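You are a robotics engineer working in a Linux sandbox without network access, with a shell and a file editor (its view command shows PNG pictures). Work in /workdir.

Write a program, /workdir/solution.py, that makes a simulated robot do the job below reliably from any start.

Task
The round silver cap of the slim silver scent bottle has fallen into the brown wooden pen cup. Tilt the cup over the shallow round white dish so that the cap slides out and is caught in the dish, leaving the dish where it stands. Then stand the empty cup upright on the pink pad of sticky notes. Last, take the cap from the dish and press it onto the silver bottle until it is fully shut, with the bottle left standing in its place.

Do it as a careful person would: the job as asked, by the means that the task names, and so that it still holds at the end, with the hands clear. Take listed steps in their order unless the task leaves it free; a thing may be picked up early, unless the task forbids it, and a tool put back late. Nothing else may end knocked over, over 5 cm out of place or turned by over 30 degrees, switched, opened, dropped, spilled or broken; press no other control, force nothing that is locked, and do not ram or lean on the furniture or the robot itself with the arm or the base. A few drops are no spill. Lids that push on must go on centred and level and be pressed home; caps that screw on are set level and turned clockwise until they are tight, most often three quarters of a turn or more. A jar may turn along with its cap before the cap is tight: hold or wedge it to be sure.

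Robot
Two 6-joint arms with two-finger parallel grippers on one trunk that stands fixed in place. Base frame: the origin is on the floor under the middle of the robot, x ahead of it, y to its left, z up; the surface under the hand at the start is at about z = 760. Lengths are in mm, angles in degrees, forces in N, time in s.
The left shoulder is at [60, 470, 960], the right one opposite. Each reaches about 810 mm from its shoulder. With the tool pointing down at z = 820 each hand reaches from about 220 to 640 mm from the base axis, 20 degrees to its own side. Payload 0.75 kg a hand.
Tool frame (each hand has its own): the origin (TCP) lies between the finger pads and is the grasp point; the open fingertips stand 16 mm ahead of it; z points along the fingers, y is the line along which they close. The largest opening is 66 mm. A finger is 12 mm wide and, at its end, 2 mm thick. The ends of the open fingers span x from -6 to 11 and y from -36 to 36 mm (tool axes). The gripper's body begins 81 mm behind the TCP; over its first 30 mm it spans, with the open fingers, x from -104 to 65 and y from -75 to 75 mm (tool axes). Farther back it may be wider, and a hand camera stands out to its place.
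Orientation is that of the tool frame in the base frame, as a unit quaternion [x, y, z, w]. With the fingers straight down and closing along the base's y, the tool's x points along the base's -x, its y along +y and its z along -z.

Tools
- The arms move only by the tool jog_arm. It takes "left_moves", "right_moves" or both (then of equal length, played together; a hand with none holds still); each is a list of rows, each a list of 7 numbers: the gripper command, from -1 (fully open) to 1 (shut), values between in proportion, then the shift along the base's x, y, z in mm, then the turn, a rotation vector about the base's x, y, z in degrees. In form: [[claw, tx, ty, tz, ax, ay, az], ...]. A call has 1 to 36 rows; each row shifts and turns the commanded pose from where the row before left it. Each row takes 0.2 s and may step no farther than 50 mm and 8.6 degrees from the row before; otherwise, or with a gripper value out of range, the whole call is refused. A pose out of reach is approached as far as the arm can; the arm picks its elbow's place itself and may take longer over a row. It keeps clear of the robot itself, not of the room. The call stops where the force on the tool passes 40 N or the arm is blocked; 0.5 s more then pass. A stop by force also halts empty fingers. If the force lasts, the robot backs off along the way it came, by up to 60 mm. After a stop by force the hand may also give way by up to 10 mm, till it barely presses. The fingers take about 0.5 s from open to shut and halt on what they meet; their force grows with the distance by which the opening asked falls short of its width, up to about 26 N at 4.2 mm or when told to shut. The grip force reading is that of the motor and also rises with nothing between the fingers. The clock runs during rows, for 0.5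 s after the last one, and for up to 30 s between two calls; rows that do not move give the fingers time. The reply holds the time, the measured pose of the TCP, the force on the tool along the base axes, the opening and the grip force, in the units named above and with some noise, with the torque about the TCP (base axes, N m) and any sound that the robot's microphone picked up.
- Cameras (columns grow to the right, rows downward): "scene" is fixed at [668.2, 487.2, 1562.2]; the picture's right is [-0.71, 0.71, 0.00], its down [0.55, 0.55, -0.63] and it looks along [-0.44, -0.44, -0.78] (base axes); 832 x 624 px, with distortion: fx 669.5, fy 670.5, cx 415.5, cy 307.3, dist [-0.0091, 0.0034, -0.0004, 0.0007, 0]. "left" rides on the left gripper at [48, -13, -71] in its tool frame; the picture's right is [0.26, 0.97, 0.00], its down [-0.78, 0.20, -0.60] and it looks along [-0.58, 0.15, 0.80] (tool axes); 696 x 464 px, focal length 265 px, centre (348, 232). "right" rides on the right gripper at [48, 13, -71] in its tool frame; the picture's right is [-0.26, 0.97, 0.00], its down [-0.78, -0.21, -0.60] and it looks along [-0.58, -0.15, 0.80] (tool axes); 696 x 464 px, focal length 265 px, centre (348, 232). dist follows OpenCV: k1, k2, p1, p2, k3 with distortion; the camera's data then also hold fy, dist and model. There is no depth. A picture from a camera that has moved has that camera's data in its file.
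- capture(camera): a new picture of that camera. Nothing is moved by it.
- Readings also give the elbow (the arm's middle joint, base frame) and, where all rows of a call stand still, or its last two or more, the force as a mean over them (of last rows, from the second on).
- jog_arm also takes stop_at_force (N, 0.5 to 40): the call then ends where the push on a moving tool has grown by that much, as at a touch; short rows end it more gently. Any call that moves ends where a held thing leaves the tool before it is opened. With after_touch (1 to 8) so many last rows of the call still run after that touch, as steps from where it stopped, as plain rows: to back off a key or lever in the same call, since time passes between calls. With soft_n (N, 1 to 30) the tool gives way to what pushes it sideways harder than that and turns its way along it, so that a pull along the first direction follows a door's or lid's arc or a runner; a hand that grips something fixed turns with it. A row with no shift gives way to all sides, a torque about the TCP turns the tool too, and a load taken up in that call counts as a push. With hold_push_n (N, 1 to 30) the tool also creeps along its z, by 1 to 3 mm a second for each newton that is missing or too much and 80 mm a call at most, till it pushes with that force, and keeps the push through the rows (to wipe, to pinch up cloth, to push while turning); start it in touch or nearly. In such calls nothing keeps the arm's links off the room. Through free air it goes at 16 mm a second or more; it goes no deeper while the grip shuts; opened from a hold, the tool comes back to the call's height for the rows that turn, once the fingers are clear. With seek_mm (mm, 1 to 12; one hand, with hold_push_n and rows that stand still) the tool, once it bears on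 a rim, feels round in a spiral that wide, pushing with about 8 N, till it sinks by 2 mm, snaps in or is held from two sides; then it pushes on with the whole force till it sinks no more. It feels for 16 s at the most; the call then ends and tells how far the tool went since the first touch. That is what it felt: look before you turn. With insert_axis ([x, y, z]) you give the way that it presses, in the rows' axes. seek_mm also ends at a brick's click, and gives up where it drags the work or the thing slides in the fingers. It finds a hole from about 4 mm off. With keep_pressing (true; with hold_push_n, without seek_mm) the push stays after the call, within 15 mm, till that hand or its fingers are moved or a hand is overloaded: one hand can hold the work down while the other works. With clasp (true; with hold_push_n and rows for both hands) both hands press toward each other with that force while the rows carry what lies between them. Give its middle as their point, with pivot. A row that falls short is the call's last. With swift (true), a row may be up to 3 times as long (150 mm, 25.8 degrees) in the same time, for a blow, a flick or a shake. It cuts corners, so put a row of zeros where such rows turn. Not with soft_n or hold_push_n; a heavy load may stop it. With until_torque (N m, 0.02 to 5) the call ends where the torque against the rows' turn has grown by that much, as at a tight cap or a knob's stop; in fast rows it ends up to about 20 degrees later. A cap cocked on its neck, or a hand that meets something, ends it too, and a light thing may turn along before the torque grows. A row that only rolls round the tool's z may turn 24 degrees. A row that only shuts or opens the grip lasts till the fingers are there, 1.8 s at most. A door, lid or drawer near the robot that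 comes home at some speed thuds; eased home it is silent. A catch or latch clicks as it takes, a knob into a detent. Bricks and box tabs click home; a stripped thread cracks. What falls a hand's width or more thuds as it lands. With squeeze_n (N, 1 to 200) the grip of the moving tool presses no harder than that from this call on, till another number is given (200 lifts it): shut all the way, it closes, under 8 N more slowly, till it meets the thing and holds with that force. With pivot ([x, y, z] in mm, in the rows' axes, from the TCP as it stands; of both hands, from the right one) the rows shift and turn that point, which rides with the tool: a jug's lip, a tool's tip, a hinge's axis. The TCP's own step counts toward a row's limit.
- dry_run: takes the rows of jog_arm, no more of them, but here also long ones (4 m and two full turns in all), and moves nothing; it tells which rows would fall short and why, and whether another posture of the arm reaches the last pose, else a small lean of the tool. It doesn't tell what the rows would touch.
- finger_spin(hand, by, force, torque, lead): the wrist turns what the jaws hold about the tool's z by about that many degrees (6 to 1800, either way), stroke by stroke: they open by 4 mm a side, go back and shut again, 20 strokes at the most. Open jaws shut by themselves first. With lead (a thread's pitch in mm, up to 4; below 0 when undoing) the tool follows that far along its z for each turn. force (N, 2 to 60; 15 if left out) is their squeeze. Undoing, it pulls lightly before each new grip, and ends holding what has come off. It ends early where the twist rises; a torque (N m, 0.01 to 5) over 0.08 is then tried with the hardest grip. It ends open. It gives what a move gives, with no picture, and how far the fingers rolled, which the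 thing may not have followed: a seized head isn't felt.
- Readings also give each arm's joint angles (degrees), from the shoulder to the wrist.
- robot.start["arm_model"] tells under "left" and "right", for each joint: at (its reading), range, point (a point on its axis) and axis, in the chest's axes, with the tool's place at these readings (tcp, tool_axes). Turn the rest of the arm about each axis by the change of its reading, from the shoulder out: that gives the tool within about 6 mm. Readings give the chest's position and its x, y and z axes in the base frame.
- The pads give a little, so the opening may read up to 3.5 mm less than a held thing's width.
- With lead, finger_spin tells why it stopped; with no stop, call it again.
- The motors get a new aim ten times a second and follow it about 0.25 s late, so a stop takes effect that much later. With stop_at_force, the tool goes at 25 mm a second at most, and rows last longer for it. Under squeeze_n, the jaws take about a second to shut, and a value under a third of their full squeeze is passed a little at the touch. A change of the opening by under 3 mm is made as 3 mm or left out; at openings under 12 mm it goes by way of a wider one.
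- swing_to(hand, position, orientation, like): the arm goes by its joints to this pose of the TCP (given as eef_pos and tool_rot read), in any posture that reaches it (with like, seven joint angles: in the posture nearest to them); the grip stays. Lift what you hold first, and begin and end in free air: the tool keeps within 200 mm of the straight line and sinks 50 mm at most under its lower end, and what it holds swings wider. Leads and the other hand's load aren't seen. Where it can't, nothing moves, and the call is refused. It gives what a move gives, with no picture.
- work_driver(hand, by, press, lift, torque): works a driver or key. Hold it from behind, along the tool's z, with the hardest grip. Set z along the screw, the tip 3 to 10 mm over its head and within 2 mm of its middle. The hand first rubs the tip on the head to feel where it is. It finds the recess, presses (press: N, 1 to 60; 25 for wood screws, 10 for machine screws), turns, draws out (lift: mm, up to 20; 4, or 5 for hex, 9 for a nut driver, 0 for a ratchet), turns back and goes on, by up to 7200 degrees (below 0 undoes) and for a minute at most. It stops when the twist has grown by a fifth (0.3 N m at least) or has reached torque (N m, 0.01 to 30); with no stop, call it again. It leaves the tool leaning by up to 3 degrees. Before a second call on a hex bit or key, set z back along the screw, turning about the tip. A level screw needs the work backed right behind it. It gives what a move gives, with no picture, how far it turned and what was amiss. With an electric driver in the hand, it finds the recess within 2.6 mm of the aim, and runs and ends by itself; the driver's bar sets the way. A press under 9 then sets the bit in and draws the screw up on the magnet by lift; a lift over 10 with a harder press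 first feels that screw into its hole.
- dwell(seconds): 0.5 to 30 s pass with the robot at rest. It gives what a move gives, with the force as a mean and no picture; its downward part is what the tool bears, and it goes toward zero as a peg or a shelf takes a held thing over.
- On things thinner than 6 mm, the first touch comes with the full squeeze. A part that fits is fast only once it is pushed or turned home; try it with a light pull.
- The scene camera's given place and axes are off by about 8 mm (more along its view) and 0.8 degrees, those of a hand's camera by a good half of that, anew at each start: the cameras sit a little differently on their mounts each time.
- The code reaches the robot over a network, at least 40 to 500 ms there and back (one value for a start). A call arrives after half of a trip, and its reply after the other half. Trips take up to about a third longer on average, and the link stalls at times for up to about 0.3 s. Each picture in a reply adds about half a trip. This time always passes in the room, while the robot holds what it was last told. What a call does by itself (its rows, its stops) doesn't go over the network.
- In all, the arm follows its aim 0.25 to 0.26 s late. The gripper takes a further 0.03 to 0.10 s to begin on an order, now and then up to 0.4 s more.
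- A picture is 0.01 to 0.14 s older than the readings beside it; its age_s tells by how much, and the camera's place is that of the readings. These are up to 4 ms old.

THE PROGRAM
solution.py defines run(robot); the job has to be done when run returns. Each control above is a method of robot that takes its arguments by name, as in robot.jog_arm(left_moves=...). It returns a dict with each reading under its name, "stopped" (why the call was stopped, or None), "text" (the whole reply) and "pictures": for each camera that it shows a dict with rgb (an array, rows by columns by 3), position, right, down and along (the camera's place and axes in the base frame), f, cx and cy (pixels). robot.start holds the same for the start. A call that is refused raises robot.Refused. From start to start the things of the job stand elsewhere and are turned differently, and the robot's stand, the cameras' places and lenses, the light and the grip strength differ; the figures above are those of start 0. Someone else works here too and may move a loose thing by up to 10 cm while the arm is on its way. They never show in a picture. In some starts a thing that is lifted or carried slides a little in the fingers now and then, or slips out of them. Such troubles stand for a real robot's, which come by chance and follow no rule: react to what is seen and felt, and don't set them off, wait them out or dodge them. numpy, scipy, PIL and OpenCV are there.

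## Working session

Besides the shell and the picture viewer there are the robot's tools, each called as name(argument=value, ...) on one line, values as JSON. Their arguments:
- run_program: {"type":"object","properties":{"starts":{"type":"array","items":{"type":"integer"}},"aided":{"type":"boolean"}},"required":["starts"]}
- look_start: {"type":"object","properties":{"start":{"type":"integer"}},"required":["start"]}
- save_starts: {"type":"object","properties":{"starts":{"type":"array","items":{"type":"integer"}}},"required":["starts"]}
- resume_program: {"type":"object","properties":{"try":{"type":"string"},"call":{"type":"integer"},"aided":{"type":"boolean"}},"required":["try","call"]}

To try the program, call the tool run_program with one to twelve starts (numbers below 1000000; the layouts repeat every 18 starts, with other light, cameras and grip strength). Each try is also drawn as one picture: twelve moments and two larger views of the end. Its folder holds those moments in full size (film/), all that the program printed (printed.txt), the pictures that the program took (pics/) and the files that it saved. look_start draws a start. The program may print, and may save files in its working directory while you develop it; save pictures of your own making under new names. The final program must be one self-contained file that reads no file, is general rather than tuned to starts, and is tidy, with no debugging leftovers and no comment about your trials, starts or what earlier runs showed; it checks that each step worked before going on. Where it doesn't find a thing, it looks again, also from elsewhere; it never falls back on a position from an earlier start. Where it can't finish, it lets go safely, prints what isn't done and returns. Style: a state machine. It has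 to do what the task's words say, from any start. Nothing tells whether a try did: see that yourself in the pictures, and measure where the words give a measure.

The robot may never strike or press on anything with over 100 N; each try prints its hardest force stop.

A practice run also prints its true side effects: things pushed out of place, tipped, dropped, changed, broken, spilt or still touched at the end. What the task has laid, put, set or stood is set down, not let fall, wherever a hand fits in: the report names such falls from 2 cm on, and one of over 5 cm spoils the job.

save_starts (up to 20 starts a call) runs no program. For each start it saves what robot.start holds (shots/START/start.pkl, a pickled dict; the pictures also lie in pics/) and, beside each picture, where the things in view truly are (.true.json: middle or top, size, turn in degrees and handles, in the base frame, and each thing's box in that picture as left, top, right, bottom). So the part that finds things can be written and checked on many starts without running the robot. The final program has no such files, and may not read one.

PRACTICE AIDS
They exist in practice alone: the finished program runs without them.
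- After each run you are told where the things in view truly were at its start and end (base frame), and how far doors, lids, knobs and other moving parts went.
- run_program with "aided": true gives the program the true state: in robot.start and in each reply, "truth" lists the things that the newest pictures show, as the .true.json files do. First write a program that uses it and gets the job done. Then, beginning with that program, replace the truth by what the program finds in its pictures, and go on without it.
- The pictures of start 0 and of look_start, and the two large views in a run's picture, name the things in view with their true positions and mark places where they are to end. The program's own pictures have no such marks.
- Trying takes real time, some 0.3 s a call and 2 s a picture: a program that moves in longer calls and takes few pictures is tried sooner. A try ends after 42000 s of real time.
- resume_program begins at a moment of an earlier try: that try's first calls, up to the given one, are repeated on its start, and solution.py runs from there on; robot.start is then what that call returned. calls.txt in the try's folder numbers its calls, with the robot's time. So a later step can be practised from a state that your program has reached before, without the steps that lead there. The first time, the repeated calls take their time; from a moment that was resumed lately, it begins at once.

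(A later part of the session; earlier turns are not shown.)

```bash
cd /workdir; cat src/f_plans.py
```

```text
# ---------------------------------------------------------------- plans

POURING_TILTS = (50, 70, 90, 100, 110, 120, 130, 138, 146, 153)
CAP_HOLDS = {0: 4, 12: 1, 25: 0, 37: 1, 47: 3, 55: 6}
STANDING_LEANS, LYING_LEAN = (0, 5, 10, 15, 20), 84
HOOKING_LEAN, SLANT = 17.0, 0.4
BERTH = 10.0


class Move:
    """A straight approach that an arm can make: its postures, its first and last pose, and its merit."""

    def __init__(self, arm, path, spare, berth):
        self.arm, self.path, self.spare = arm, path, spare
        self.start, self.end = arm.forward(path[0]), arm.forward(path[-1])
        leeway = min(arm.leeway(posture) for posture in path)
        wrist = min(abs(posture[4]) for posture in path)
        stretch = max(0.0, *(66 - posture[2] for posture in path))
        twist = abs(path[-1][3]) + abs(path[-1][5])
        close_by = np.abs(path[0] - arm.joints).max() < 25
        self.merit = (min(spare, 8) + 0.6 * min(berth, 30) - 18 + 5 * close_by
                      + 0.3 * min(leeway, 30) + 0.5 * min(wrist, 25) - 0.3 * stretch - 0.01 * twist)


def feasible(arm, room, frames, opening, load=None, touching=(), least=0.0):
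    """The better way for an arm to run through the poses with room to spare, or None.
    Things that topple get a wider berth."""
    if not arm.postures(frames[-1], 8):
        return None
    moves, margins = [], None
    for start in arm.postures(frames[0], 6):
        path = arm.trace(frames[1:], start, 6)
        if path is not None and min(abs(posture[4]) for posture in [start, *path]) > arm.STRAIGHT_WRIST + 2:
            margins = margins or room.margins(arm, [start, *path], opening, load, touching)
            berth = min(margins.get(shape, 30) if shape not in touching else 30 for shape in (CUP, BOTTLE, CAPPED))
            if min(margins.values()) < least or berth < BERTH:
                return None
            moves.append(Move(arm, [start, *path], min(margins.values()), berth))
    return best_of(moves)


def best_of(plans):
    return max((plan for plan in plans if plan), key=lambda plan: plan.merit, default=None)


def cup_approach(grasp, axis=UP):
    inward = unit(np.cross(grasp[:3, 1], axis))
    inward *= math.copysign(1, inward @ grasp[:3, 2])
    return [shifted(grasp, axis * rise - inward * back) for back, rise in ((92, 20), (55, 7), (25, 2), (0, 0))]


def cup_grasps(arm, room, cup):
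    """Grasps from the side, as high up as the cup is slim enough, with the fingers on two of its corners."""
    for side, skew, (pitch, height) in itertools.product(range(6), (0, -5, 5), ((35, 40), (31, 41), (41, 38))):
        axes = aim(60 * side + skew, pitch)
        grasp = cup @ pose(UP * height - axes @ [3, 0, 4], axes)
        if grasp[2, 2] > -0.5:
            continue
        move = feasible(arm, room, cup_approach(grasp, cup[:3, 2]), 66, touching=[CUP])
        if move and arm.trace([shifted(grasp, UP * 20)], move.path[-1], 6):
            move.merit -= 0.5 * abs(skew) + 0.2 * abs(pitch - 35)
            yield move


def leaning(load, support, heading, lean):
    """The tool's axes, of the given heading, at which the load leans away from the hand over a support."""
    axes = align(load.frame[:3, 2], support[:3, 2])
    axes = turn(support[:3, 2] * wrap(heading - heading_of(axes[:, 1]) + 90)) @ axes
    return turn(about_z(heading)[:, 1] * lean) @ axes


def stood(load, foot, heading, lean):
    """The tool's pose at which the held cup stands on a foot."""
    axes = leaning(load, foot, heading, lean)
    return pose(foot[:3, 3] + UP * 0.3 * lean - axes @ load.frame[:3, 3], axes)


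def pad_top(pad):
    return shifted(pad, pad[:3, 2] * PAD.height)


def cup_stand(arm, room, load, foot, leans=STANDING_LEANS):
    """How to set the held cup down and draw the hand away, beginning where the camera sees the place past the cup.
    If the cup has turned so far that the hand would meet the table, it is set down with a lean and rights itself."""
    for lean in leans:
        moves = []
        for heading in arm.radial(foot[:3, 3]) + np.arange(-75, 76, 15):
            down = stood(load, foot, heading, lean)
            for cost, start in ((0, (-40, 80, 35)), (0, (-40, -80, 35)), (8, (-55, 0, 32))):
                frames = [shifted(down, about_z(heading) @ shift) for shift in (start, UP * 22, UP * (1 + lean / 20))]
                move = feasible(arm, room, frames, 56, load, touching=[PAD], least=-1.0)
                away = move and arm.trace(cup_approach(down, (down @ load.frame)[:3, 2])[::-1], move.path[-1], 6)
                if away and room.clearance(arm, away) > -2 and min(abs(step[4]) for step in away) > arm.STRAIGHT_WRIST:
                    move.foot, move.heading, move.lean, move.merit = foot, heading, lean, move.merit - cost
                    moves.append(move)
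        if moves:
            return best_of(moves)
    return None


def free_spots(room, near):
    """Places on the table where the cup can stand well clear of the other things, the nearest first."""
    spots = [np.r_[near[:2], TABLE], *block((340, 500), (-200, 280), (TABLE, TABLE), 40)]
    free = [spot for spot in spots if all(shape.distance(carry(into, spot + UP * 5)) > 55 for shape, into in room.things.items())]
    return [pose(spot) for spot in sorted(free, key=lambda spot: size(spot - near))]


def tipped(load, heading, pitch, side, tilt):
    """The tool's axes at which the held cup leans by tilt, rolled over to the given side."""
    axis = load.frame[:3, 2]
    lowest = min(pitch, 178 - tilt - math.degrees(math.asin(-axis[2])))
    down = math.radians(lowest)
    cosine = (math.cos(math.radians(tilt)) + axis[2] * math.sin(down)) / (math.hypot(*axis[:2]) * math.cos(down))
    return aim(heading, lowest, side * math.degrees(math.acos(np.clip(cosine, -1, 1))) - heading_of(-axis))


def cup_pour(arm, room, load, dish):
    """A roll of the cup through POURING_TILTS, with its lip low over the dish and aimed at its middle."""
    mouth = carry(load.frame, UP * CUP.height)
    moves = []
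    radial = arm.radial(dish[:3, 3])
    for heading, pitch, side in itertools.product(radial + np.arange(-60, 61, 15), (0, 11, 22), (1, -1)):
        frames, heights = [], []
        for tilt in POURING_TILTS:
            axes = tipped(load, heading, pitch, side, tilt)
            axis = axes @ load.frame[:3, 2]
            lip = axes @ mouth + unit(axis * axis[2] - UP) * 25
            height = np.interp(tilt, [50, 90, 110], [150, 65, 42])
            frame = pose(dish[:3, 3] - unit(axis * [1, 1, 0]) * 28 + UP * height - lip, axes)
            points = carry(frame, np.vstack([arm.body, load.points]))
            for _ in range(3):
                rise = max(0.0, 12 - min(room.gaps(points, [BOTTLE]).values()))
                frame, points, height = shifted(frame, UP * rise), points + UP * rise, height + rise
            frames.append(frame)
            heights.append(height)
        move = feasible(arm, room, frames, 56, load, least=-1.0)
        if move:
            move.merit -= 0.3 * heights[-5] + heights[-2]
            moves.append(move)
    return best_of(moves)


def overlook(arm, room, place):
    """A pose from which the hand's camera looks down on a place, past the fingers."""
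    moves = []
    for swing, pitch in itertools.product((0, -25, 25), (85, 72, 58, 45)):
        axes = aim(arm.radial(place) + swing, pitch)
        move = feasible(arm, room, [pose(place + UP * 20 - axes @ [-15, 0, 70], axes)], 66, least=5)
        if move:
            move.merit += 0.15 * pitch
            moves.append(move)
    return best_of(moves)


def lookout(arm, room, place):
    """A pose, higher than any of the things, from which the hand's camera sees the table round a place."""
    radial = arm.radial(place)
    frames = (pose(place + about_z(radial) @ [-back, 0, 200], aim(radial, 80)) for back in (170, 220, 270))
    return next(filter(None, (feasible(arm, room, [frame], 66, least=5) for frame in frames)), None)


def cap_hold(heading, pitch, roll, depth=8.0):
    """The tool's pose in the frame of the cap that it holds."""
    axes = aim(heading, pitch, roll)
    return pose(UP * 24 - axes @ [3, 0, depth], axes)


def cap_approach(grasp):
    return [shifted(grasp, -grasp[:3, 2] * back) for back in (60, 35, 18, 8, 0)]


def cap_grasps(arm, room, cap, pitch, roll, least=-0.5):
    """Grasps from which the upright cap would be held at this pitch and roll of the tool."""
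    for heading in range(0, 360, 10):
        if (cap @ cap_hold(heading, pitch, roll))[2, 2] > -0.55:
            continue
        for opening, depth, cost in ((42, 8, 0), (35, 8, 2), (35, 11, 5)):
            grasp = cap @ cap_hold(heading, pitch, roll, depth)
            move = feasible(arm, room, cap_approach(grasp), opening, least=least)
            if move:
                move.opening = opening
                move.merit -= cost + 12 * abs(grasp[2, 1])
                yield move
                break


def on_bottle(load, bottle, heading, height, lean=0.0):
    """The tool's pose, of the given heading, at which the held cap's foot is at a height over the bottle's neck
    and the cap leans away from the hand. A leaning cap comes down aslant, so that its rim hooks over the neck."""
    axes = leaning(load, bottle, heading, lean)
    ahead, left, _ = about_z(heading).T
    foot = carry(bottle, UP * (NECK + height)) + (ahead + 0.25 * left) * SLANT * height * lean / HOOKING_LEAN
    return pose(foot - axes @ load.frame[:3, 3], axes)


def cap_descent(arm, load, bottle, heading):
    """Poses from beside the bottle, where the camera sees it past the cap, to over its nozzle."""
    over = on_bottle(load, bottle, heading, 24, HOOKING_LEAN)
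    beside = pose(carry(bottle, UP * 110) - over[:3, :3] @ [15, 42 * arm.sign, 85], over[:3, :3])
    nearer = shifted(over, (beside - over)[:3, 3] * [0.45, 0.45, 0])
    return [beside, nearer, over]


def cap_hooking(load, bottle, heading):
    """Poses from the leaning cap over the neck to the level cap on it."""
    return [on_bottle(load, bottle, heading, -8, lean) for lean in (HOOKING_LEAN, 8, 0)]


def cap_fitting(arm, room, load, bottle):
    """How to hook the held cap over the bottle's neck, level it and draw the hand away."""
    if load.frame[0, 2] > -0.35 or load.frame[2, 2] > 0.25:
        return None
    moves = []
    for heading in arm.radial(bottle[:3, 3]) + np.arange(0, 360, 12):
        frames = cap_descent(arm, load, bottle, heading) + cap_hooking(load, bottle, heading)
        move = feasible(arm, room, frames, 40, touching=[BOTTLE], least=3)
        away = move and arm.trace(cap_approach(move.end)[::-1], move.path[-1], 4)
        if away and room.clearance(arm, away, touching=[BOTTLE]) > 0:
            move.heading = heading
            moves.append(move)
    return best_of(moves)


def cap_holds(arm, room, bottle):
    """The pitches at which an arm could hold the cap and put it on the bottle, with their merits."""
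    fittings = {pitch: cap_fitting(arm, room, Load(CAP, inverse(cap_hold(0, pitch, 0))), bottle) for pitch in CAP_HOLDS}
    return {pitch: fitting.merit - CAP_HOLDS[pitch] for pitch, fitting in fittings.items() if fitting}


def cap_plan(arm, room, cap, holds):
    """The best grasp of the cap in one of the holds."""
    plans = []
    for pitch, merit in holds.items():
        grasp = best_of(cap_grasps(arm, room, cap, pitch, 0))
        if grasp:
            grasp.merit += merit
            plans.append(grasp)
    return best_of(plans)


def laid(load, dish, heading, dip):
    """The steepest pose of the tool at which the held cap lies in the middle of the dish, along a heading."""
    axis = aim(heading, dip)[:, 2]
    axes = align(load.frame[:3, 2], axis)
    axes = align(np.cross(axis, axes[:, 2]), np.cross(axis, -UP)) @ axes @ load.frame[:3, :3]
    return resting(pose(dish[:3, 3] - axes @ CAP.middle, axes), dish) @ inverse(load.frame)


def handiness(arms, room, dish, bottle):
    """How well a cap that lies in the middle of the dish can be taken to the bottle, by its heading."""
    holds = {arm: cap_holds(arm, room, bottle) for arm in arms}
    headings, merits = range(0, 360, 15), []
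    for heading in headings:
        axes = aim(heading, 0)
        cap = resting(pose(dish[:3, 3] - axes @ CAP.middle, axes), dish)
        plan = best_of(cap_plan(arm, room, cap, holds[arm]) for arm in arms)
        merits.append(plan.merit if plan else -60)
    smooth = (np.roll(merits, 1) + merits + np.roll(merits, -1)) / 3
    return {heading: merit for heading, merit, own in zip(headings, smooth, merits) if own > -60}


def cap_laying(arm, room, load, dish, handy):
    """How to lay the held cap down in the dish along one of the handy headings."""
    moves = []
    for heading, dip in itertools.product(handy, (0, 15, 30, -15, -30)):
        down = laid(load, dish, heading, dip)
        move = feasible(arm, room, [shifted(down, UP * rise) for rise in (45, 20, 1)], 36, least=-0.5)
        if move and arm.trace(cap_approach(down)[::-1], move.path[-1], 4):
            move.heading, move.dip = heading, dip
            move.merit += handy[heading] - 0.3 * abs(dip)
            moves.append(move)
    return best_of(moves)


def cap_turning(arm, room, cap, dish, handy, least):
    """The best grasp of a cap that lies awkwardly, from which it can be laid down better."""
    plans = []
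    for pitch, roll in itertools.product((0, 25, -25, 50, -45, -60), (0, 180)):
        grasp = best_of(cap_grasps(arm, room, cap, pitch, roll, least))
        laying = grasp and cap_laying(arm, room, Load(CAP, inverse(grasp.end) @ cap), dish, handy)
        if laying:
            grasp.merit += laying.merit
            plans.append(grasp)
    return best_of(plans)


def watch_post(arm, room, bottle, across):
    """A pose from which the free hand's camera sees the bottle, looking across the given heading."""
    moves = []
    for swing, pitch, distance in itertools.product(range(-45, 46, 15), (40, 48, 56), (165, 195, 235)):
        axes = aim(arm.radial(bottle[:3, 3]) + swing, pitch)
        sight = axes @ unit(np.array([-0.5, -0.15 * arm.sign, 0.85]))
        frame = pose(carry(bottle, UP * NECK) - sight * distance - axes @ [48, 13 * arm.sign, -71], axes)
        apart = abs(wrap(heading_of(sight) - across))
        move = 50 < apart < 135 and feasible(arm, room, [frame], 66, least=5)
        if move:
            move.merit -= 0.2 * distance + 0.2 * abs(apart - 95) + 0.5 * pitch
            moves.append(move)
    return best_of(moves)


def over_cap(bottle, axes, height):
    """The tool's pose at which the shut fingertips are at a height over the middle of the cap on the bottle."""
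    return pose(carry(bottle, UP * (CAPPED.height + height)) - axes @ [4.5, 0, 16], axes)


def cap_press(arm, room, bottle):
    """How to come down on the cap with the shut fingertips, as steeply as the arm can."""
    moves = []
    for pitch in (86, 78, 70, 62, 54):
        axes = aim(arm.radial(bottle[:3, 3]), pitch)
        frames = [over_cap(bottle, axes, height) for height in (40, 20, 0, -30)]
        move = feasible(arm, room, frames, 0, touching=[CAPPED], least=3)
        if move:
            move.merit += 0.3 * pitch
            moves.append(move)
    return best_of(moves)
```

```bash
cd /workdir; cat src/g_find.py src/h_table.py src/i_gauge.py
```

```text
# ---------------------------------------------------------------- finding things

GOOD_FIT = {CUP: 0.6, DISH: 0.62, PAD: 0.5, BOTTLE: 0.5, CAP: 0.5, CAPPED: 0.42}
GOOD_FIT_IN_HAND = {CUP: 0.8, CAP: 0.4}
NAMES = {CUP: "cup", DISH: "dish", PAD: "pad", BOTTLE: "bottle", CAP: "cap", CAPPED: "bottle"}
CAP_GLITTER = 0.66


class Sighting:
    """A pose fitted to a picture, how well it fits, and how much of the outline was in sight."""

    def __init__(self, view, shape, frame):
        self.frame = frame
        self.fit, self.share = view.agreement(shape, frame)
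        self.merit = self.fit * math.sqrt(self.share)


def standing(frame):
    """The same place and turn, upright on the table."""
    axes = align(frame[:3, 2], UP) @ frame[:3, :3]
    return pose((*frame[:2, 3], TABLE), axes)


def settled(cup):
    """How the cup comes to rest on the table: on its foot, or on its side."""
    if cup[2, 2] > 0.5:
        return standing(cup)
    return pose((*cup[:2, 3], TABLE + 24), aim(heading_of(cup[:3, 2]), LYING_LEAN - 90, 30))


def colour_fits(view, shape, frame):
    """Whether the thing has its own colour, judged against the table round about."""
    inner = view.region(carry(frame, shape.middle + (shape.hull - shape.middle) * 0.75)) * view.free
    if not inner.any():
        return False
    red, green, blue = (np.median(view.image[inner > 0], 0) + 2) / view.white
    if shape is CUP:
        return red > 1.3 * green and green < 0.55
    if shape is PAD:
        return red > 1.14 * green and blue > 1.05 * green and green > 0.2
    return 0.88 < red / green < 1.2 and 0.88 < blue / green < 1.05 and green > (0.55 if shape is DISH else 0.3)


def turns_of(shape, step=15):
    return [about_z(angle) for angle in range(0, 360 // shape.sides, step)] if isinstance(shape, Prism) else [np.eye(3)]


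def search(view, shape, near=None, middle_height=None, turns=None):
    """Sightings of a thing anywhere on the near part of the table, or round a place; best first."""
    level = TABLE + (middle_height or shape.middle[2])
    spacing = 56 if view.fixed else 36
    rows, columns = view.free.shape
    seeds = []
    for pixel in itertools.product(range(spacing // 2, columns, spacing), range(spacing // 2, rows, spacing)):
        place = view.at_height(np.array(pixel), level)
        margin = spacing * min(size(place - view.eye), 1200 if view.fixed else 400) / view.focal[0]
        if on_work_area(place, margin) and (near is None or size(place[:2] - near[:2]) < 140 + margin):
            seeds += [pose(place - axes @ shape.middle, axes) for axes in turns or turns_of(shape)]
    found = []
    for seed in sweep(view, shape, seeds, spacing // 2 + 3, 200, 1.0):
        middle = carry(seed, shape.middle)
        seed = shifted(seed, view.at_height(view.pixels(middle), level) - middle)
        known = any(size(seed[:2, 3] - sighting.frame[:2, 3]) < 12 for sighting in found)
        if not known and on_work_area(seed[:3, 3]) and colour_fits(view, shape, seed):
            prior = Prior(seed, [12, 12, 3], 0.7) if view.fixed and not turns else Prior(seed, [15, 15, 8], 2.5)
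            found.append(Sighting(view, shape, refine([view], shape, seed, prior, (4, 3, 2, 1.5))))
            if len(found) == 12:
                break
    return sorted(found, key=lambda sighting: -sighting.merit)


def on_work_area(place, margin=0.0):
    return 215 - margin < place[0] < 740 + margin and -400 - margin < place[1] < 700 + margin


def track(view, shape, guess, place, tilt, pivot=None, kind=Sighting):
    """The best sighting near a guess that may be off by about place mm and tilt degrees."""
    if place > 8:
        shifts = [shift for shift in block((-36, 36), (-36, 36), (0, 0), 12) if size(shift) <= 2 * place]
        best = max((track(view, shape, shifted(guess, shift), 6, tilt, pivot, kind) for shift in shifts),
                   key=lambda each: each.merit - 0.002 * size((each.frame - guess)[:3, 3] * [1, 1, 2]))
        return max(best, track(view, shape, best.frame, 4, 2, pivot, kind), key=lambda each: each.merit)
    prior = Prior(guess, place, tilt, pivot)
    middle = prior.centre(shape, guess)
    distance = size(middle - view.eye)
    reach = int(np.clip(2 * place * view.focal[0] / distance, 6, 90))
    depths = np.linspace(-1.5 * place, 1.5 * place, 1 + 2 * int(1.5 * place / (0.03 * distance) + 0.5))
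    seeds = [shifted(guess, unit(middle - view.eye) * (depth - depths.mean())) for depth in depths]
    if shape is CUP:
        seeds += [seed @ pose(axes=about_z(angle)) for seed in seeds for angle in (-15, 15)]
    sightings = [kind(view, shape, refine([view], shape, seed, prior))
                 for seed in [guess, *sweep(view, shape, seeds, reach, 4)]]
    return max(sightings, key=lambda each: each.merit - 0.01 * size(prior.misfit(shape, each.frame)) ** 2)


def could_be_held(shape, frame):
    """Whether a pose in the tool's frame lies between the fingertips, and clear of the palm and the camera."""
    points = carry(inverse(frame), [(3, 0, 8), (0, 0, -72), (48, 0, -71)])
    pinch, palm, camera = shape.distance(points)
    return pinch < 4 and points[0, 2] < 57 and min(palm, camera) > 0 and abs(carry(frame, UP * 25)[1]) < 7


def slid_seeds(view, tool, shape, guesses):
    """The likeliest poses of a held thing that has slid and turned a little."""
    pinch = carry(tool, [3, 0, 6])
    seeds = [shifted(turned(guess, turn(tool[:3, 1] * angle), pinch), unit(pinch - view.eye) * depth)
             for guess in guesses for angle in range(-42, 43, 7) for depth in range(-12, 13, 4)]
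    return [seed for seed in sweep(view, shape, seeds, 55, 200) if could_be_held(shape, inverse(tool) @ seed)][:30]


def swung_seeds(view, tool):
    """The likeliest of all the poses that the cup can have between the fingers."""
    def closeness(seed):
        fit, share = view.agreement(CUP, seed, 5)
        return fit * share ** 0.25

    holds = [inverse(pose(np.array([offset, 0, height]) - aim(0, pitch) @ [3, 0, 6], aim(0, pitch)))
             for pitch in range(-60, 150, 5) for height in range(8, 57, 6) for offset in range(-20, 21, 5)]
    seeds = sorted((tool @ hold for hold in holds if could_be_held(CUP, hold)), key=closeness, reverse=True)
    return [refine([view], CUP, seed, Prior(seed, 4, 4), (16, 12, 8)) for seed in seeds[:50]]


def follow_load(arm, view):
    """Measures anew how the held thing sits in the fingers, between which it may have slid and turned."""
    shape, tool, guess = arm.load.shape, arm.tool, arm.held
    if arm.opening < shape.radius:
        raise Setback(f"the {NAMES[shape]} has slipped out of the fingers")

    def merit(seen):
        return seen.fit * seen.share ** (0.1 if shape is CUP else 0.5)

    def fitted(seeds):
        found = [Sighting(view, shape, refine([view], shape, seed, Prior(seed, 4, 4))) for seed in seeds]
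        return sorted((each for each in found if each.share > 0.15 and could_be_held(shape, inverse(tool) @ each.frame)),
                      key=lambda each: 0.02 * abs(carry(inverse(tool) @ each.frame, UP * 25)[1]) - merit(each))

    seen = track(view, shape, guess, 2, 3)
    if seen.fit < arm.load.fit - 0.06:
        guesses = [guess]
        if shape is CAP and seen.fit < GOOD_FIT[CAP]:
            guesses.append(turned(guess, turn(tool[:3, 1] * 180), carry(guess, CAP.middle)))
        seeds = slid_seeds(view, tool, shape, guesses)
        if shape is CUP and seen.fit < 1.0:
            seeds += swung_seeds(view, tool)
        others = fitted(each.frame for each in fitted(seeds)[:4])
        if others and merit(others[0]) > merit(seen) + 0.03:
            seen = others[0]
    note("load", seen, difference(arm.load.frame, inverse(tool) @ seen.frame), arm.opening)
    if seen.fit > GOOD_FIT_IN_HAND[shape] and could_be_held(shape, inverse(tool) @ seen.frame):
        arm.load = Load(shape, inverse(tool) @ seen.frame, seen.fit)
    elif shape is CUP:
        raise Setback("the cup is not made out in the fingers")


def resting(frame, dish):
    """The cap raised or lowered until it touches the dish, or the table that the dish stands on."""
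    points = carry(inverse(dish) @ frame, CAP.hull)
    radii = np.hypot(points[:, 0], points[:, 1])
    return shifted(frame, UP * (np.where(radii < DISH.radius, DISH.surface(radii), 0) - points[:, 2]).max())


def at_rest(frame, dish):
    """The nearest pose in which the cap stays put: on one end, or on its side with both ends borne."""
    middle, axis = carry(frame, CAP.middle), frame[:3, 2]
    level = unit(axis * [1, 1, 0])
    radii = np.array([size((middle + level * end - dish[:3, 3])[:2]) for end in (-17, 17)])
    foot, top = np.where(radii < DISH.radius, DISH.surface(radii + 2), 0)
    rest = UP * axis[2] if abs(axis[2]) > 0.8 else level * 34 + UP * (top - foot)
    return resting(turned(frame, align(axis, rest), middle), dish)


def reversed_cap(frame):
    return turned(frame, turn(frame[:3, 0] * 180), carry(frame, CAP.middle))


def glitter_spot(view, dish, near, within):
    """The place round near where most of a cap-sized patch glitters, and that share of the patch."""
    level = dish[2, 3] + 21
    steps = np.arange(-within, within + 1, 2.0)
    places = np.array([(near[0] + x, near[1] + y, level) for x in steps for y in steps if math.hypot(x, y) <= within])
    places = places[view.depths(places) > 40]
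    places = places[view.shows(view.pixels(places))]
    if not len(places):
        return near, 0.0
    scale = view.focal[0] / view.depths(places).mean()
    columns, rows = view.pixels(places).round().astype(int).T
    core, wide = (cv2.GaussianBlur(view.glitter * view.free, (0, 0), width * scale)[rows, columns] for width in (5, 10))
    best = np.argmax(core + wide)
    return places[best], float(core[best])


def cap_cover(view, frame):
    """The glitter that the cap's silhouette takes in, less the smooth ground; near 1 at best."""
    rings = carry(frame, CAP.hull).reshape(len(CAP.profile), -1, 3)
    inside = np.max([view.region(np.vstack(pair)) for pair in zip(rings, rings[1:])], 0) * view.free > 0
    return float((2 * view.glitter[inside] - 1).sum() * (view.depths(rings[3]).mean() / view.focal[0]) ** 2 / 760)


class GlitteringSighting(Sighting):
    """A sighting of the cap against smooth ground, where the glitter counts as well as the edges."""

    def __init__(self, view, shape, frame):
        super().__init__(view, shape, frame)
        self.merit += cap_cover(view, frame)


def search_cap(view, dish, spot):
    """The best sighting of the cap at a spot, among the ways in which it can rest there."""
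    reach = int(9 * view.focal[0] / view.depths(spot))

    def lowered(frame, depth=0.0):
        middle, rest = carry(frame, CAP.middle), at_rest(frame, dish)
        place = view.at_height(view.pixels(middle), carry(rest, CAP.middle)[2] + depth)
        return pose(place - rest[:3, :3] @ CAP.middle, rest[:3, :3])

    def fitted(seed):
        seen = GlitteringSighting(view, CAP, refine([view], CAP, seed, Prior(seed, [6, 6, 3], 7)))
        seen.merit -= 0.015 * max(0.0, angle_between(seen.frame[:3, 2], at_rest(seen.frame, dish)[:3, 2]) - 10)
        return seen

    lies = [aim(0, -90), aim(0, 90)] + [aim(heading, 0) for heading in range(0, 360, 10)]
    seeds = [lowered(pose(spot - axes @ CAP.middle, axes), depth) for axes in lies for depth in (-4, 0, 4)]
    seeds = sorted(sweep(view, CAP, seeds, reach, 200, 1.2),
                   key=lambda seed: -view.agreement(CAP, seed)[0] - cap_cover(view, seed))[:20]
    found = sorted(map(fitted, [*seeds, *(lowered(reversed_cap(seed)) for seed in seeds[:8])]), key=lambda each: -each.merit)
    return best_of(found + [fitted(lowered(each.frame, depth)) for each in found[:3] for depth in (-5, 0, 5)])


# ---------------------------------------------------------------- what stands where

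class Layout:
    """The places of the things that are not in a hand. The scene camera sees them all with much
    the same error, which is learnt whenever a hand camera measures one of them from close by."""
    CUP_LYING = [aim(heading, LYING_LEAN - 90, roll) for heading in range(0, 360, 15) for roll in (0, 30)]

    def __init__(self, rig):
        self.rig = rig
        self.places = {}
        self.error, self.farthest = np.zeros(3), 400.0

    def __getitem__(self, shape):
        if shape not in self.places:
            raise Setback(f"the {NAMES[shape]} has not been found")
        return self.places[shape]

    def room(self, balls=(), without=None):
        self.farthest = max([self.farthest, *(frame[0, 3] for frame in self.places.values())])
        return Room({shape: frame for shape, frame in self.places.items() if shape is not without},
                    self.farthest + 90, balls)

    def room_for(self, arm):
        other = self.rig.other(arm)
        return self.room(other.balls(other.joints))

    def correct(self, shift):
        self.error += shift
        self.places = {each: shifted(place, shift) for each, place in self.places.items()}

    def measured(self, shape, frame):
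        """Takes in a close measurement of a thing that has not moved."""
        self.correct((frame[:3, 3] - self.places[shape][:3, 3]) * [1, 1, 0])

    def scene(self):
        """A picture of the scene camera with the arms, and what they hold, masked out."""
        view = View(self.rig.picture("scene"))
        view.camera = shifted(view.camera, self.error)
        for arm in self.rig.arms:
            for part in arm.parts():
                view.hide(part, 8)
        return view

    def find(self, view, shape, near=None):
        """Looks for a thing and notes its place. Gives whether it was found beyond doubt."""
        sightings = search(view, shape, near)
        note("find", NAMES[shape], *sightings[:2])
        if sightings and sightings[0].merit > GOOD_FIT[shape]:
            self.places[shape] = standing(sightings[0].frame)
            return True
        if shape is CUP:
            sightings = search(view, CUP, near, 29.0, self.CUP_LYING)
            if sightings and sightings[0].merit > GOOD_FIT[CUP] - 0.1:
                self.places[CUP] = sightings[0].frame
                return True
        return False

    def recheck(self, view):
        """Follows things that were moved, and gives them."""
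        moved = []
        for shape, before in list(self.places.items()):
            if view.agreement(shape, before)[1] < 0.5:
                continue
            seen = track(view, shape, before, 5, 0.7)
            if seen.fit > GOOD_FIT[shape] - 0.1 and size(seen.frame[:2, 3] - before[:2, 3]) < 14:
                continue
            if self.find(view, shape, before[:3, 3]) and size(self.places[shape][:2, 3] - before[:2, 3]) > 10:
                moved.append(shape)
        note("moved", [NAMES[shape] for shape in moved])
        return moved

    def strays(self, view, before):
        """Places that glitter now and did not before, away from the known things; likeliest first."""
        for shape, frame in self.places.items():
            view.hide(carry(frame, shape.hull), 3)
        gain = cv2.GaussianBlur((view.glitter - before.glitter) * view.free * before.free, (0, 0), 5)
        places = []
        while len(places) < 3:
            _, height, _, spot = cv2.minMaxLoc(gain)
            if height < 0.35:
                break
            cv2.circle(gain, spot, 30, 0.0, -1)
            place = view.at_height(np.array(spot), TABLE + 13)
            if on_work_area(place):
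                places.append(place)
                note("stray", place, height)
        return places


# ---------------------------------------------------------------- the cap over the bottle

class Gauge:
    """Keeps track of the bottle as the hand that holds the cap has to aim at it. That hand's camera
    measures well across its line of sight; the other hand's camera, once posted, supplies the depth."""
    LEAST_FIT = 0.42

    def __init__(self, holder, bottle, heading):
        self.holder, self.bottle, self.heading = holder, bottle, heading
        self.watcher = self.watched = None

    @property
    def foot(self):
        """Where the cap's foot is from the top of the bottle's neck."""
        return self.holder.held[:3, 3] - carry(self.bottle, UP * NECK)

    def target(self, height, lean=HOOKING_LEAN):
        return on_bottle(self.holder.load, self.bottle, self.heading, height, lean)

    def within_reach(self):
        arm = self.holder
        return bool(arm.trace([self.target(28), *cap_hooking(arm.load, self.bottle, self.heading)], arm.joints, -4))

    def post(self, watcher):
        seen = track(watcher.look(), BOTTLE, standing(self.bottle), 19, 3.5)
        note("post", seen)
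        if seen.fit > self.LEAST_FIT:
            self.watcher, self.watched = watcher, seen.frame

    def measure(self, doubt):
        """Measures the cap and the bottle in one picture, so that the camera's error drops out.
        Gives whether the bottle was seen."""
        view = self.holder.look()
        follow_load(self.holder, view)
        view.hide(carry(self.holder.held, CAP.hull), 2)
        seen = track(view, BOTTLE, self.bottle, doubt, 1 + doubt / 12, pivot=UP * NECK)
        if seen.fit < 0.6 and doubt < 12:
            wider = track(view, BOTTLE, self.bottle, 12, 2, pivot=UP * NECK)
            seen = wider if wider.merit > seen.merit + 0.08 else seen
        if seen.fit < self.LEAST_FIT or seen.share < 0.15:
            note("bottle", seen)
            return False
        self.bottle = seen.frame
        note("bottle", seen, self.foot)
        if self.watcher:
            self.cross_check(unit((self.bottle[:3, 3] - view.eye) * [1, 1, 0]))
        return True

    def across(self):
        """The motion that takes what the holder sees to what the watcher sees."""
        rotation = align(self.bottle[:3, 2], self.watched[:3, 2])
        return pose(carry(self.watched, UP * NECK), rotation) @ pose(-carry(self.bottle, UP * NECK))

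    def cross_check(self, depth):
        view = self.watcher.look()
        fingers = [carry(self.across() @ self.holder.tool, wedge) for wedge in Fingers(self.holder.opening).wedges]
        view.hide(min(fingers, key=lambda wedge: view.depths(wedge[0])), 2)
        cap = track(view, CAP, self.across() @ self.holder.held, 2.5, 2, pivot=np.zeros(3))
        view.hide(carry(cap.frame, CAP.hull), 2)
        bottle = track(view, BOTTLE, self.watched, 2, 1, pivot=UP * NECK)
        if cap.fit > 0.3 and bottle.fit > self.LEAST_FIT:
            self.watched = bottle.frame
            sideways = unit(np.cross(bottle.frame[:3, 3] - view.eye, UP))
            error = ((self.across() @ self.holder.held) - cap.frame)[:3, 3] @ sideways / (depth @ sideways)
            self.bottle = shifted(self.bottle, depth * np.clip(error, -4, 4))
            note("cross", cap, bottle, error, self.foot)
```

```bash
cd /workdir; sed -n 1,300p src/j_job.py
```

```text
# ---------------------------------------------------------------- the job

PARKED = np.array([0.0, -35.0, 120.0, 0.0, 80.0, 0.0])
POURED = "tilting the cap out of the cup into the dish"
STOOD = "standing the cup on the pad"
SHUT = "pressing the cap home on the bottle"


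class Job:
    """The state machine. Each state is a method that checks its own result and gives the next state.
    A state that raises Setback is followed by recover, which goes on from what is not yet done."""
    MOST_SETBACKS, MOST_VISITS = 14, 12
    AIM_SHIFTS = ((0, 0), (1.3, 0), (-1.3, 0), (0, 0), (0.5, 1.2), (0.5, -1.2), (2.8, 0), (-2.8, 0))

    def __init__(self, robot):
        self.rig = Rig(robot)
        self.layout = Layout(self.rig)
        self.arm = self.rig.arms[0]
        self.done, self.cap_is_out = set(), False
        self.plan = self.gauge = self.cap = self.cup_home = self.first_view = None
        self.aim_shifts = itertools.cycle(self.AIM_SHIFTS)
        self.visits, self.firm_presses = collections.Counter(), 0

    def run(self):
        state = self.begin
        while state:
            name = state.__name__
            self.visits[name] += 1
            note("state", name)
            try:
                if self.visits[name] > (self.MOST_SETBACKS if name in ("recover", "survey") else self.MOST_VISITS):
                    print(f"Giving up: {name} has been tried too often.")
                    break
                state = state()
            except Setback as setback:
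                print(f"Setback in {name}: {setback}.")
                state = self.recover
        self.let_go()
        for step in (POURED, STOOD, SHUT):
            print("Done:" if step in self.done else "Not done:", step)

    # -- moving about

    def room(self):
        return self.layout.room_for(self.arm)

    def travel(self, arm, goal):
        steepest = 180 if self.cap_is_out else 75
        path = route(arm, self.layout.room_for(arm), arm.joints, goal, max(arm.opening, 20), arm.load, steepest)
        if path is None:
            raise Setback(f"the {arm.name} arm has no free way")
        arm.run(path)

    def park(self, arm):
        if np.abs(arm.joints - PARKED).max() > 7:
            self.travel(arm, PARKED)

    def set_off(self, plan, otherwise="there is no way to do it"):
        """Takes up a plan and goes to where it begins, with the other arm out of the way."""
        if not plan:
            raise Setback(otherwise)
        note("plan", plan)
        self.plan, self.arm = plan, plan.arm
        self.park(self.rig.other(plan.arm))
        self.travel(plan.arm, plan.path[0])

    def either_arm(self, planner):
        """The better of the two arms' plans; the arm that is out already has a small advantage."""
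        plans = [planner(arm, self.layout.room()) for arm in self.rig.arms]
        return max(filter(None, plans), key=lambda plan: plan.merit + 4 * (plan.arm is self.arm), default=None)

    def anything_moved(self):
        return bool(self.layout.recheck(self.layout.scene()))

    def pick_up(self, shape, held, lift):
        arm = self.arm
        arm.grip(0)
        if not 1.2 * shape.radius < arm.opening < 2.4 * shape.radius:
            raise Setback(f"the fingers missed the {NAMES[shape]}")
        arm.load = Load(shape, held)
        self.layout.places.pop(shape, None)
        arm.move(shifted(arm.tool, UP * lift), 8)
        follow_load(arm, arm.look())

    def set_down(self, support, place, target, opening):
        """Lowers the load until it touches, and lets go of it. target gives the tool's pose for a place of the support."""
        arm, best = self.arm, 0.0
        for rise, doubt in ((22, 17), (10, 10), (-4, 3)):
            view = arm.look()
            follow_load(arm, view)
            if support:
                view.hide(carry(arm.tool, arm.load.points), 4)
                seen = track(view, support, place, doubt, 2)
                note(NAMES[support], seen)
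                telling = seen.share > 0.5 or seen.share > 0.15 and seen.fit > best + 0.2
                if seen.fit > GOOD_FIT[support] - 0.12 * (support is DISH) and telling:
                    place, best = seen.frame, seen.fit
                elif not best and seen.share > 0.3:
                    raise Setback(f"the {NAMES[support]} is not where it was")
            if rise > 0:
                arm.move(shifted(target(place), UP * rise), 5, within=2)
            else:
                arm.lower(shifted(target(place), UP * rise))
        note("down", arm.held[:3, 3] - place[:3, 3], arm.reading("force"))
        thing, arm.load = arm.held, None
        arm.grip(opening)
        return thing, place

    # -- looking round

    def begin(self):
        for arm in self.rig.arms:
            arm.calibrate()
            arm.run(blend(arm.joints, PARKED, 4))
        return self.survey

    def survey(self):
        layout = self.layout
        view = layout.scene()
        self.first_view = self.first_view or view
        layout.recheck(view)
        wanted = [CUP, DISH, PAD, CAPPED if CAPPED in layout.places else BOTTLE]
        missing = [shape for shape in wanted if shape not in layout.places
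                   and not (self.arm.load and self.arm.load.shape is shape) and not layout.find(view, shape)]
        for y in (-80, 140, 360) if not self.arm.load else ():
            look = missing and self.either_arm(lambda arm, room: lookout(arm, room, np.array([470.0, y, TABLE])))
            if look:
                self.set_off(look)
                view = self.arm.look()
                missing = [shape for shape in missing if not layout.find(view, shape)]
        return self.next_step()

    def next_step(self):
        """The state that is due. A cup that has swung its mouth round to the palm is first taken anew."""
        load, places = self.arm.load, self.layout.places
        if CUP in places and PAD in places and (places[CUP][2, 2] < 0.9 or size((places[CUP] - places[PAD])[:2, 3]) > 25):
            self.done.discard(STOOD)
        if load and load.shape is CUP:
            if load.frame[0, 2] > -0.45:
                return self.put_cup_down
            return self.reach_pad if self.cap_is_out else self.reach_dish
        if load:
            return self.reach_bottle if STOOD in self.done else self.lay_cap
        if not self.cap_is_out or STOOD not in self.done:
            return self.reach_cup
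        if SHUT in self.done:
            return self.finish
        return self.reach_top if CAPPED in places else self.find_cap

    # -- the cup

    def cup_plan(self, cup):
        """The best grasp of the cup. An arm that can both pour and stand it is preferred; else the arms share the work."""
        layout = self.layout
        rest = layout.room(without=CUP)
        room = Room({**layout.places, CUP: cup}, rest.back)

        def planner(arm, _):
            grasp = best_of(cup_grasps(arm, room, cup))
            if not grasp:
                return None
            load = Load(CUP, inverse(grasp.end) @ cup)
            moves = [] if self.cap_is_out else [cup_pour(arm, rest, load, layout[DISH])]
            moves.append(cup_stand(arm, rest, load, pad_top(layout[PAD])))
            grasp.leads_on = bool(moves[0])
            grasp.merit += sum(move.merit if move else -cost for move, cost in zip(moves, (1000, 100)))
            return grasp

        return self.either_arm(planner)

    def reach_cup(self):
        self.set_off(self.cup_plan(self.layout[CUP]), "no arm can take the cup")
        self.arm.grip(66)
        return self.reach_cup if self.anything_moved() else self.take_cup

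    def take_cup(self):
        arm, cup = self.arm, self.layout[CUP]
        held = inverse(self.plan.end) @ cup
        for step, doubt in ((1, 19), (2, 4), (3, 3), (3, 2)):
            seen = track(arm.look(), CUP, cup, doubt, 2.5)
            note("cup", seen, difference(cup, seen.frame))
            if seen.fit < GOOD_FIT[CUP]:
                del self.layout.places[CUP]
                raise Setback("the cup is not where it was")
            cup = seen.frame
            arm.move(cup_approach(cup @ inverse(held), cup[:3, 2])[step], 8, within=2)
        self.layout.measured(CUP, cup)
        self.cup_home = cup[:3, 3]
        self.done.discard(STOOD)
        self.pick_up(CUP, held, 20)
        lean = turn_vector(align(arm.held[:3, 2], UP))
        if size(lean) > 60:
            arm.move(shifted(turned(arm.tool, turn(lean - 50 * unit(lean)), arm.tool[:3, 3]), UP * 30), 8)
        return self.next_step()

    def reach_dish(self):
        plan = cup_pour(self.arm, self.room(), self.arm.load, self.layout[DISH])
        if not plan:
            return self.put_cup_down
        return self.pour if self.bring_cup(plan) else self.next_step()

    def pour(self):
        arm, path = self.arm, self.plan.path
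        for tilt, posture in zip(POURING_TILTS[1:], path[1:]):
            arm.run(blend(arm.joints, posture, 2 if tilt <= 90 else 0.35))
            if tilt == 90:
                arm.settle(arm.forward(posture), 3)
            note("tilt", tilt)
        back = [raised(arm, posture, 25) for posture in path[::-1]]
        arm.run([step for a, b in zip([arm.joints, *back], back) for step in blend(a, b)])
        follow_load(arm, arm.look())
        return self.check_dish

    def check_dish(self):
        layout = self.layout
        plan = cup_stand(self.arm, self.room(), self.arm.load, pad_top(layout[PAD]))
        for posture in [plan.path[0], PARKED] if plan else [PARKED]:
            self.travel(self.arm, posture)
            view = layout.scene()
            if view.agreement(DISH, layout[DISH])[1] > 0.9:
                break
        layout.recheck(view)
        dish = track(view, DISH, layout[DISH], 5, 0.7).frame
        glitter = glitter_spot(view, dish, dish[:3, 3], 36)[1]
        note("glitter", glitter)
        if glitter > CAP_GLITTER:
            self.done.add(POURED)
        self.cap_is_out = POURED in self.done or self.visits["pour"] >= 3
        return self.next_step()

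    def reach_pad(self):
        plan = cup_stand(self.arm, self.room(), self.arm.load, pad_top(self.layout[PAD]))
        if not plan:
            return self.put_cup_down
        return self.stand_cup if self.bring_cup(plan) else self.next_step()

    def bring_cup(self, plan):
        """Goes to where a plan for the held cup begins. Gives whether the plan still holds there."""
        arm, load = self.arm, self.arm.load
        self.set_off(plan)
        follow_load(arm, arm.look())
        return not arm.load.differs(load) and not self.anything_moved()

    def stand_cup(self):
        arm, plan, layout = self.arm, self.plan, self.layout
        cup, pad = self.set_down(PAD, layout[PAD], lambda pad: stood(arm.load, pad_top(pad), plan.heading, plan.lean), 66)
        arm.move(cup_approach(arm.tool, cup[:3, 2])[0], 8)
        view = arm.look()
        cup = track(view, CUP, pose(cup[:3, 3], align(cup[:3, 2], pad[:3, 2]) @ cup[:3, :3]), 9, 3)
        if cup.fit < GOOD_FIT[CUP]:
            raise Setback("the cup is not seen on the pad")
        view.hide(carry(cup.frame, CUP.hull), 3)
        under = shifted(pad, UP * (cup.frame - pad_top(pad))[2, 3])
        seen = track(view, PAD, under, 10, 2)
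        place = carry(inverse(pad_top(seen.frame if seen.fit > GOOD_FIT[PAD] and seen.share > 0.15 else under)), cup.frame[:3, 3])
        note("stood", cup, seen, place, angle_between(cup.frame[:3, 2], pad[:3, 2]))
        layout.places[CUP] = pose(carry(pad_top(layout[PAD]), place * [1, 1, 0]), standing(cup.frame)[:3, :3])
        if np.abs(place[:2]).max() < 14 and angle_between(cup.frame[:3, 2], pad[:3, 2]) < 8:
            self.done.add(STOOD)
        return self.next_step()

    def put_cup_down(self):
        """Sets the cup on a free spot, if possible on one from which an arm can take it on.
        A cup that has turned too far in the fingers to be stood is laid on its side."""
        arm, plans = self.arm, []
        for leans, spot in itertools.product((STANDING_LEANS, [LYING_LEAN]), free_spots(self.room(), self.cup_home)):
            if plans and (plans[-1].leads_on or plans[0].lean not in leans):
                break
            plan = cup_stand(arm, self.room(), arm.load, spot, leans)
            onward = plan and self.cup_plan(settled(plan.end @ arm.load.frame))
            if onward:
                plan.leads_on, plan.merit = onward.leads_on, plan.merit + onward.merit
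                plans.append(plan)
        plan = best_of(plans)
        if not plan:
            raise Setback("there is no room to put the cup down")
        if not self.bring_cup(plan):
            return self.put_cup_down
        cup, _ = self.set_down(None, plan.foot, lambda foot: stood(arm.load, foot, plan.heading, plan.lean), 66)
        arm.move(cup_approach(arm.tool, cup[:3, 2])[0], 8)
        self.layout.places[CUP] = settled(cup)
        self.layout.correct(-self.layout.error / 2)
        return self.recover if plan.lean == LYING_LEAN else self.next_step()

    # -- the cap

    def look_for_cap(self, place):
        """Looks down on a place, and once more on the cap itself if that is not seen well.
        Gives whether the cap lies there, and notes how."""
        layout, seen, spot = self.layout, None, place
        for _ in range(2):
            look = self.either_arm(lambda arm, room: overlook(arm, room, np.r_[spot[:2], TABLE]))
            if not look:
                break
            self.set_off(look)
            view, dish = self.arm.look(), layout[DISH]
            if size(place[:2] - dish[:2, 3]) < 10:
                dish = self.measure_dish(view)
```

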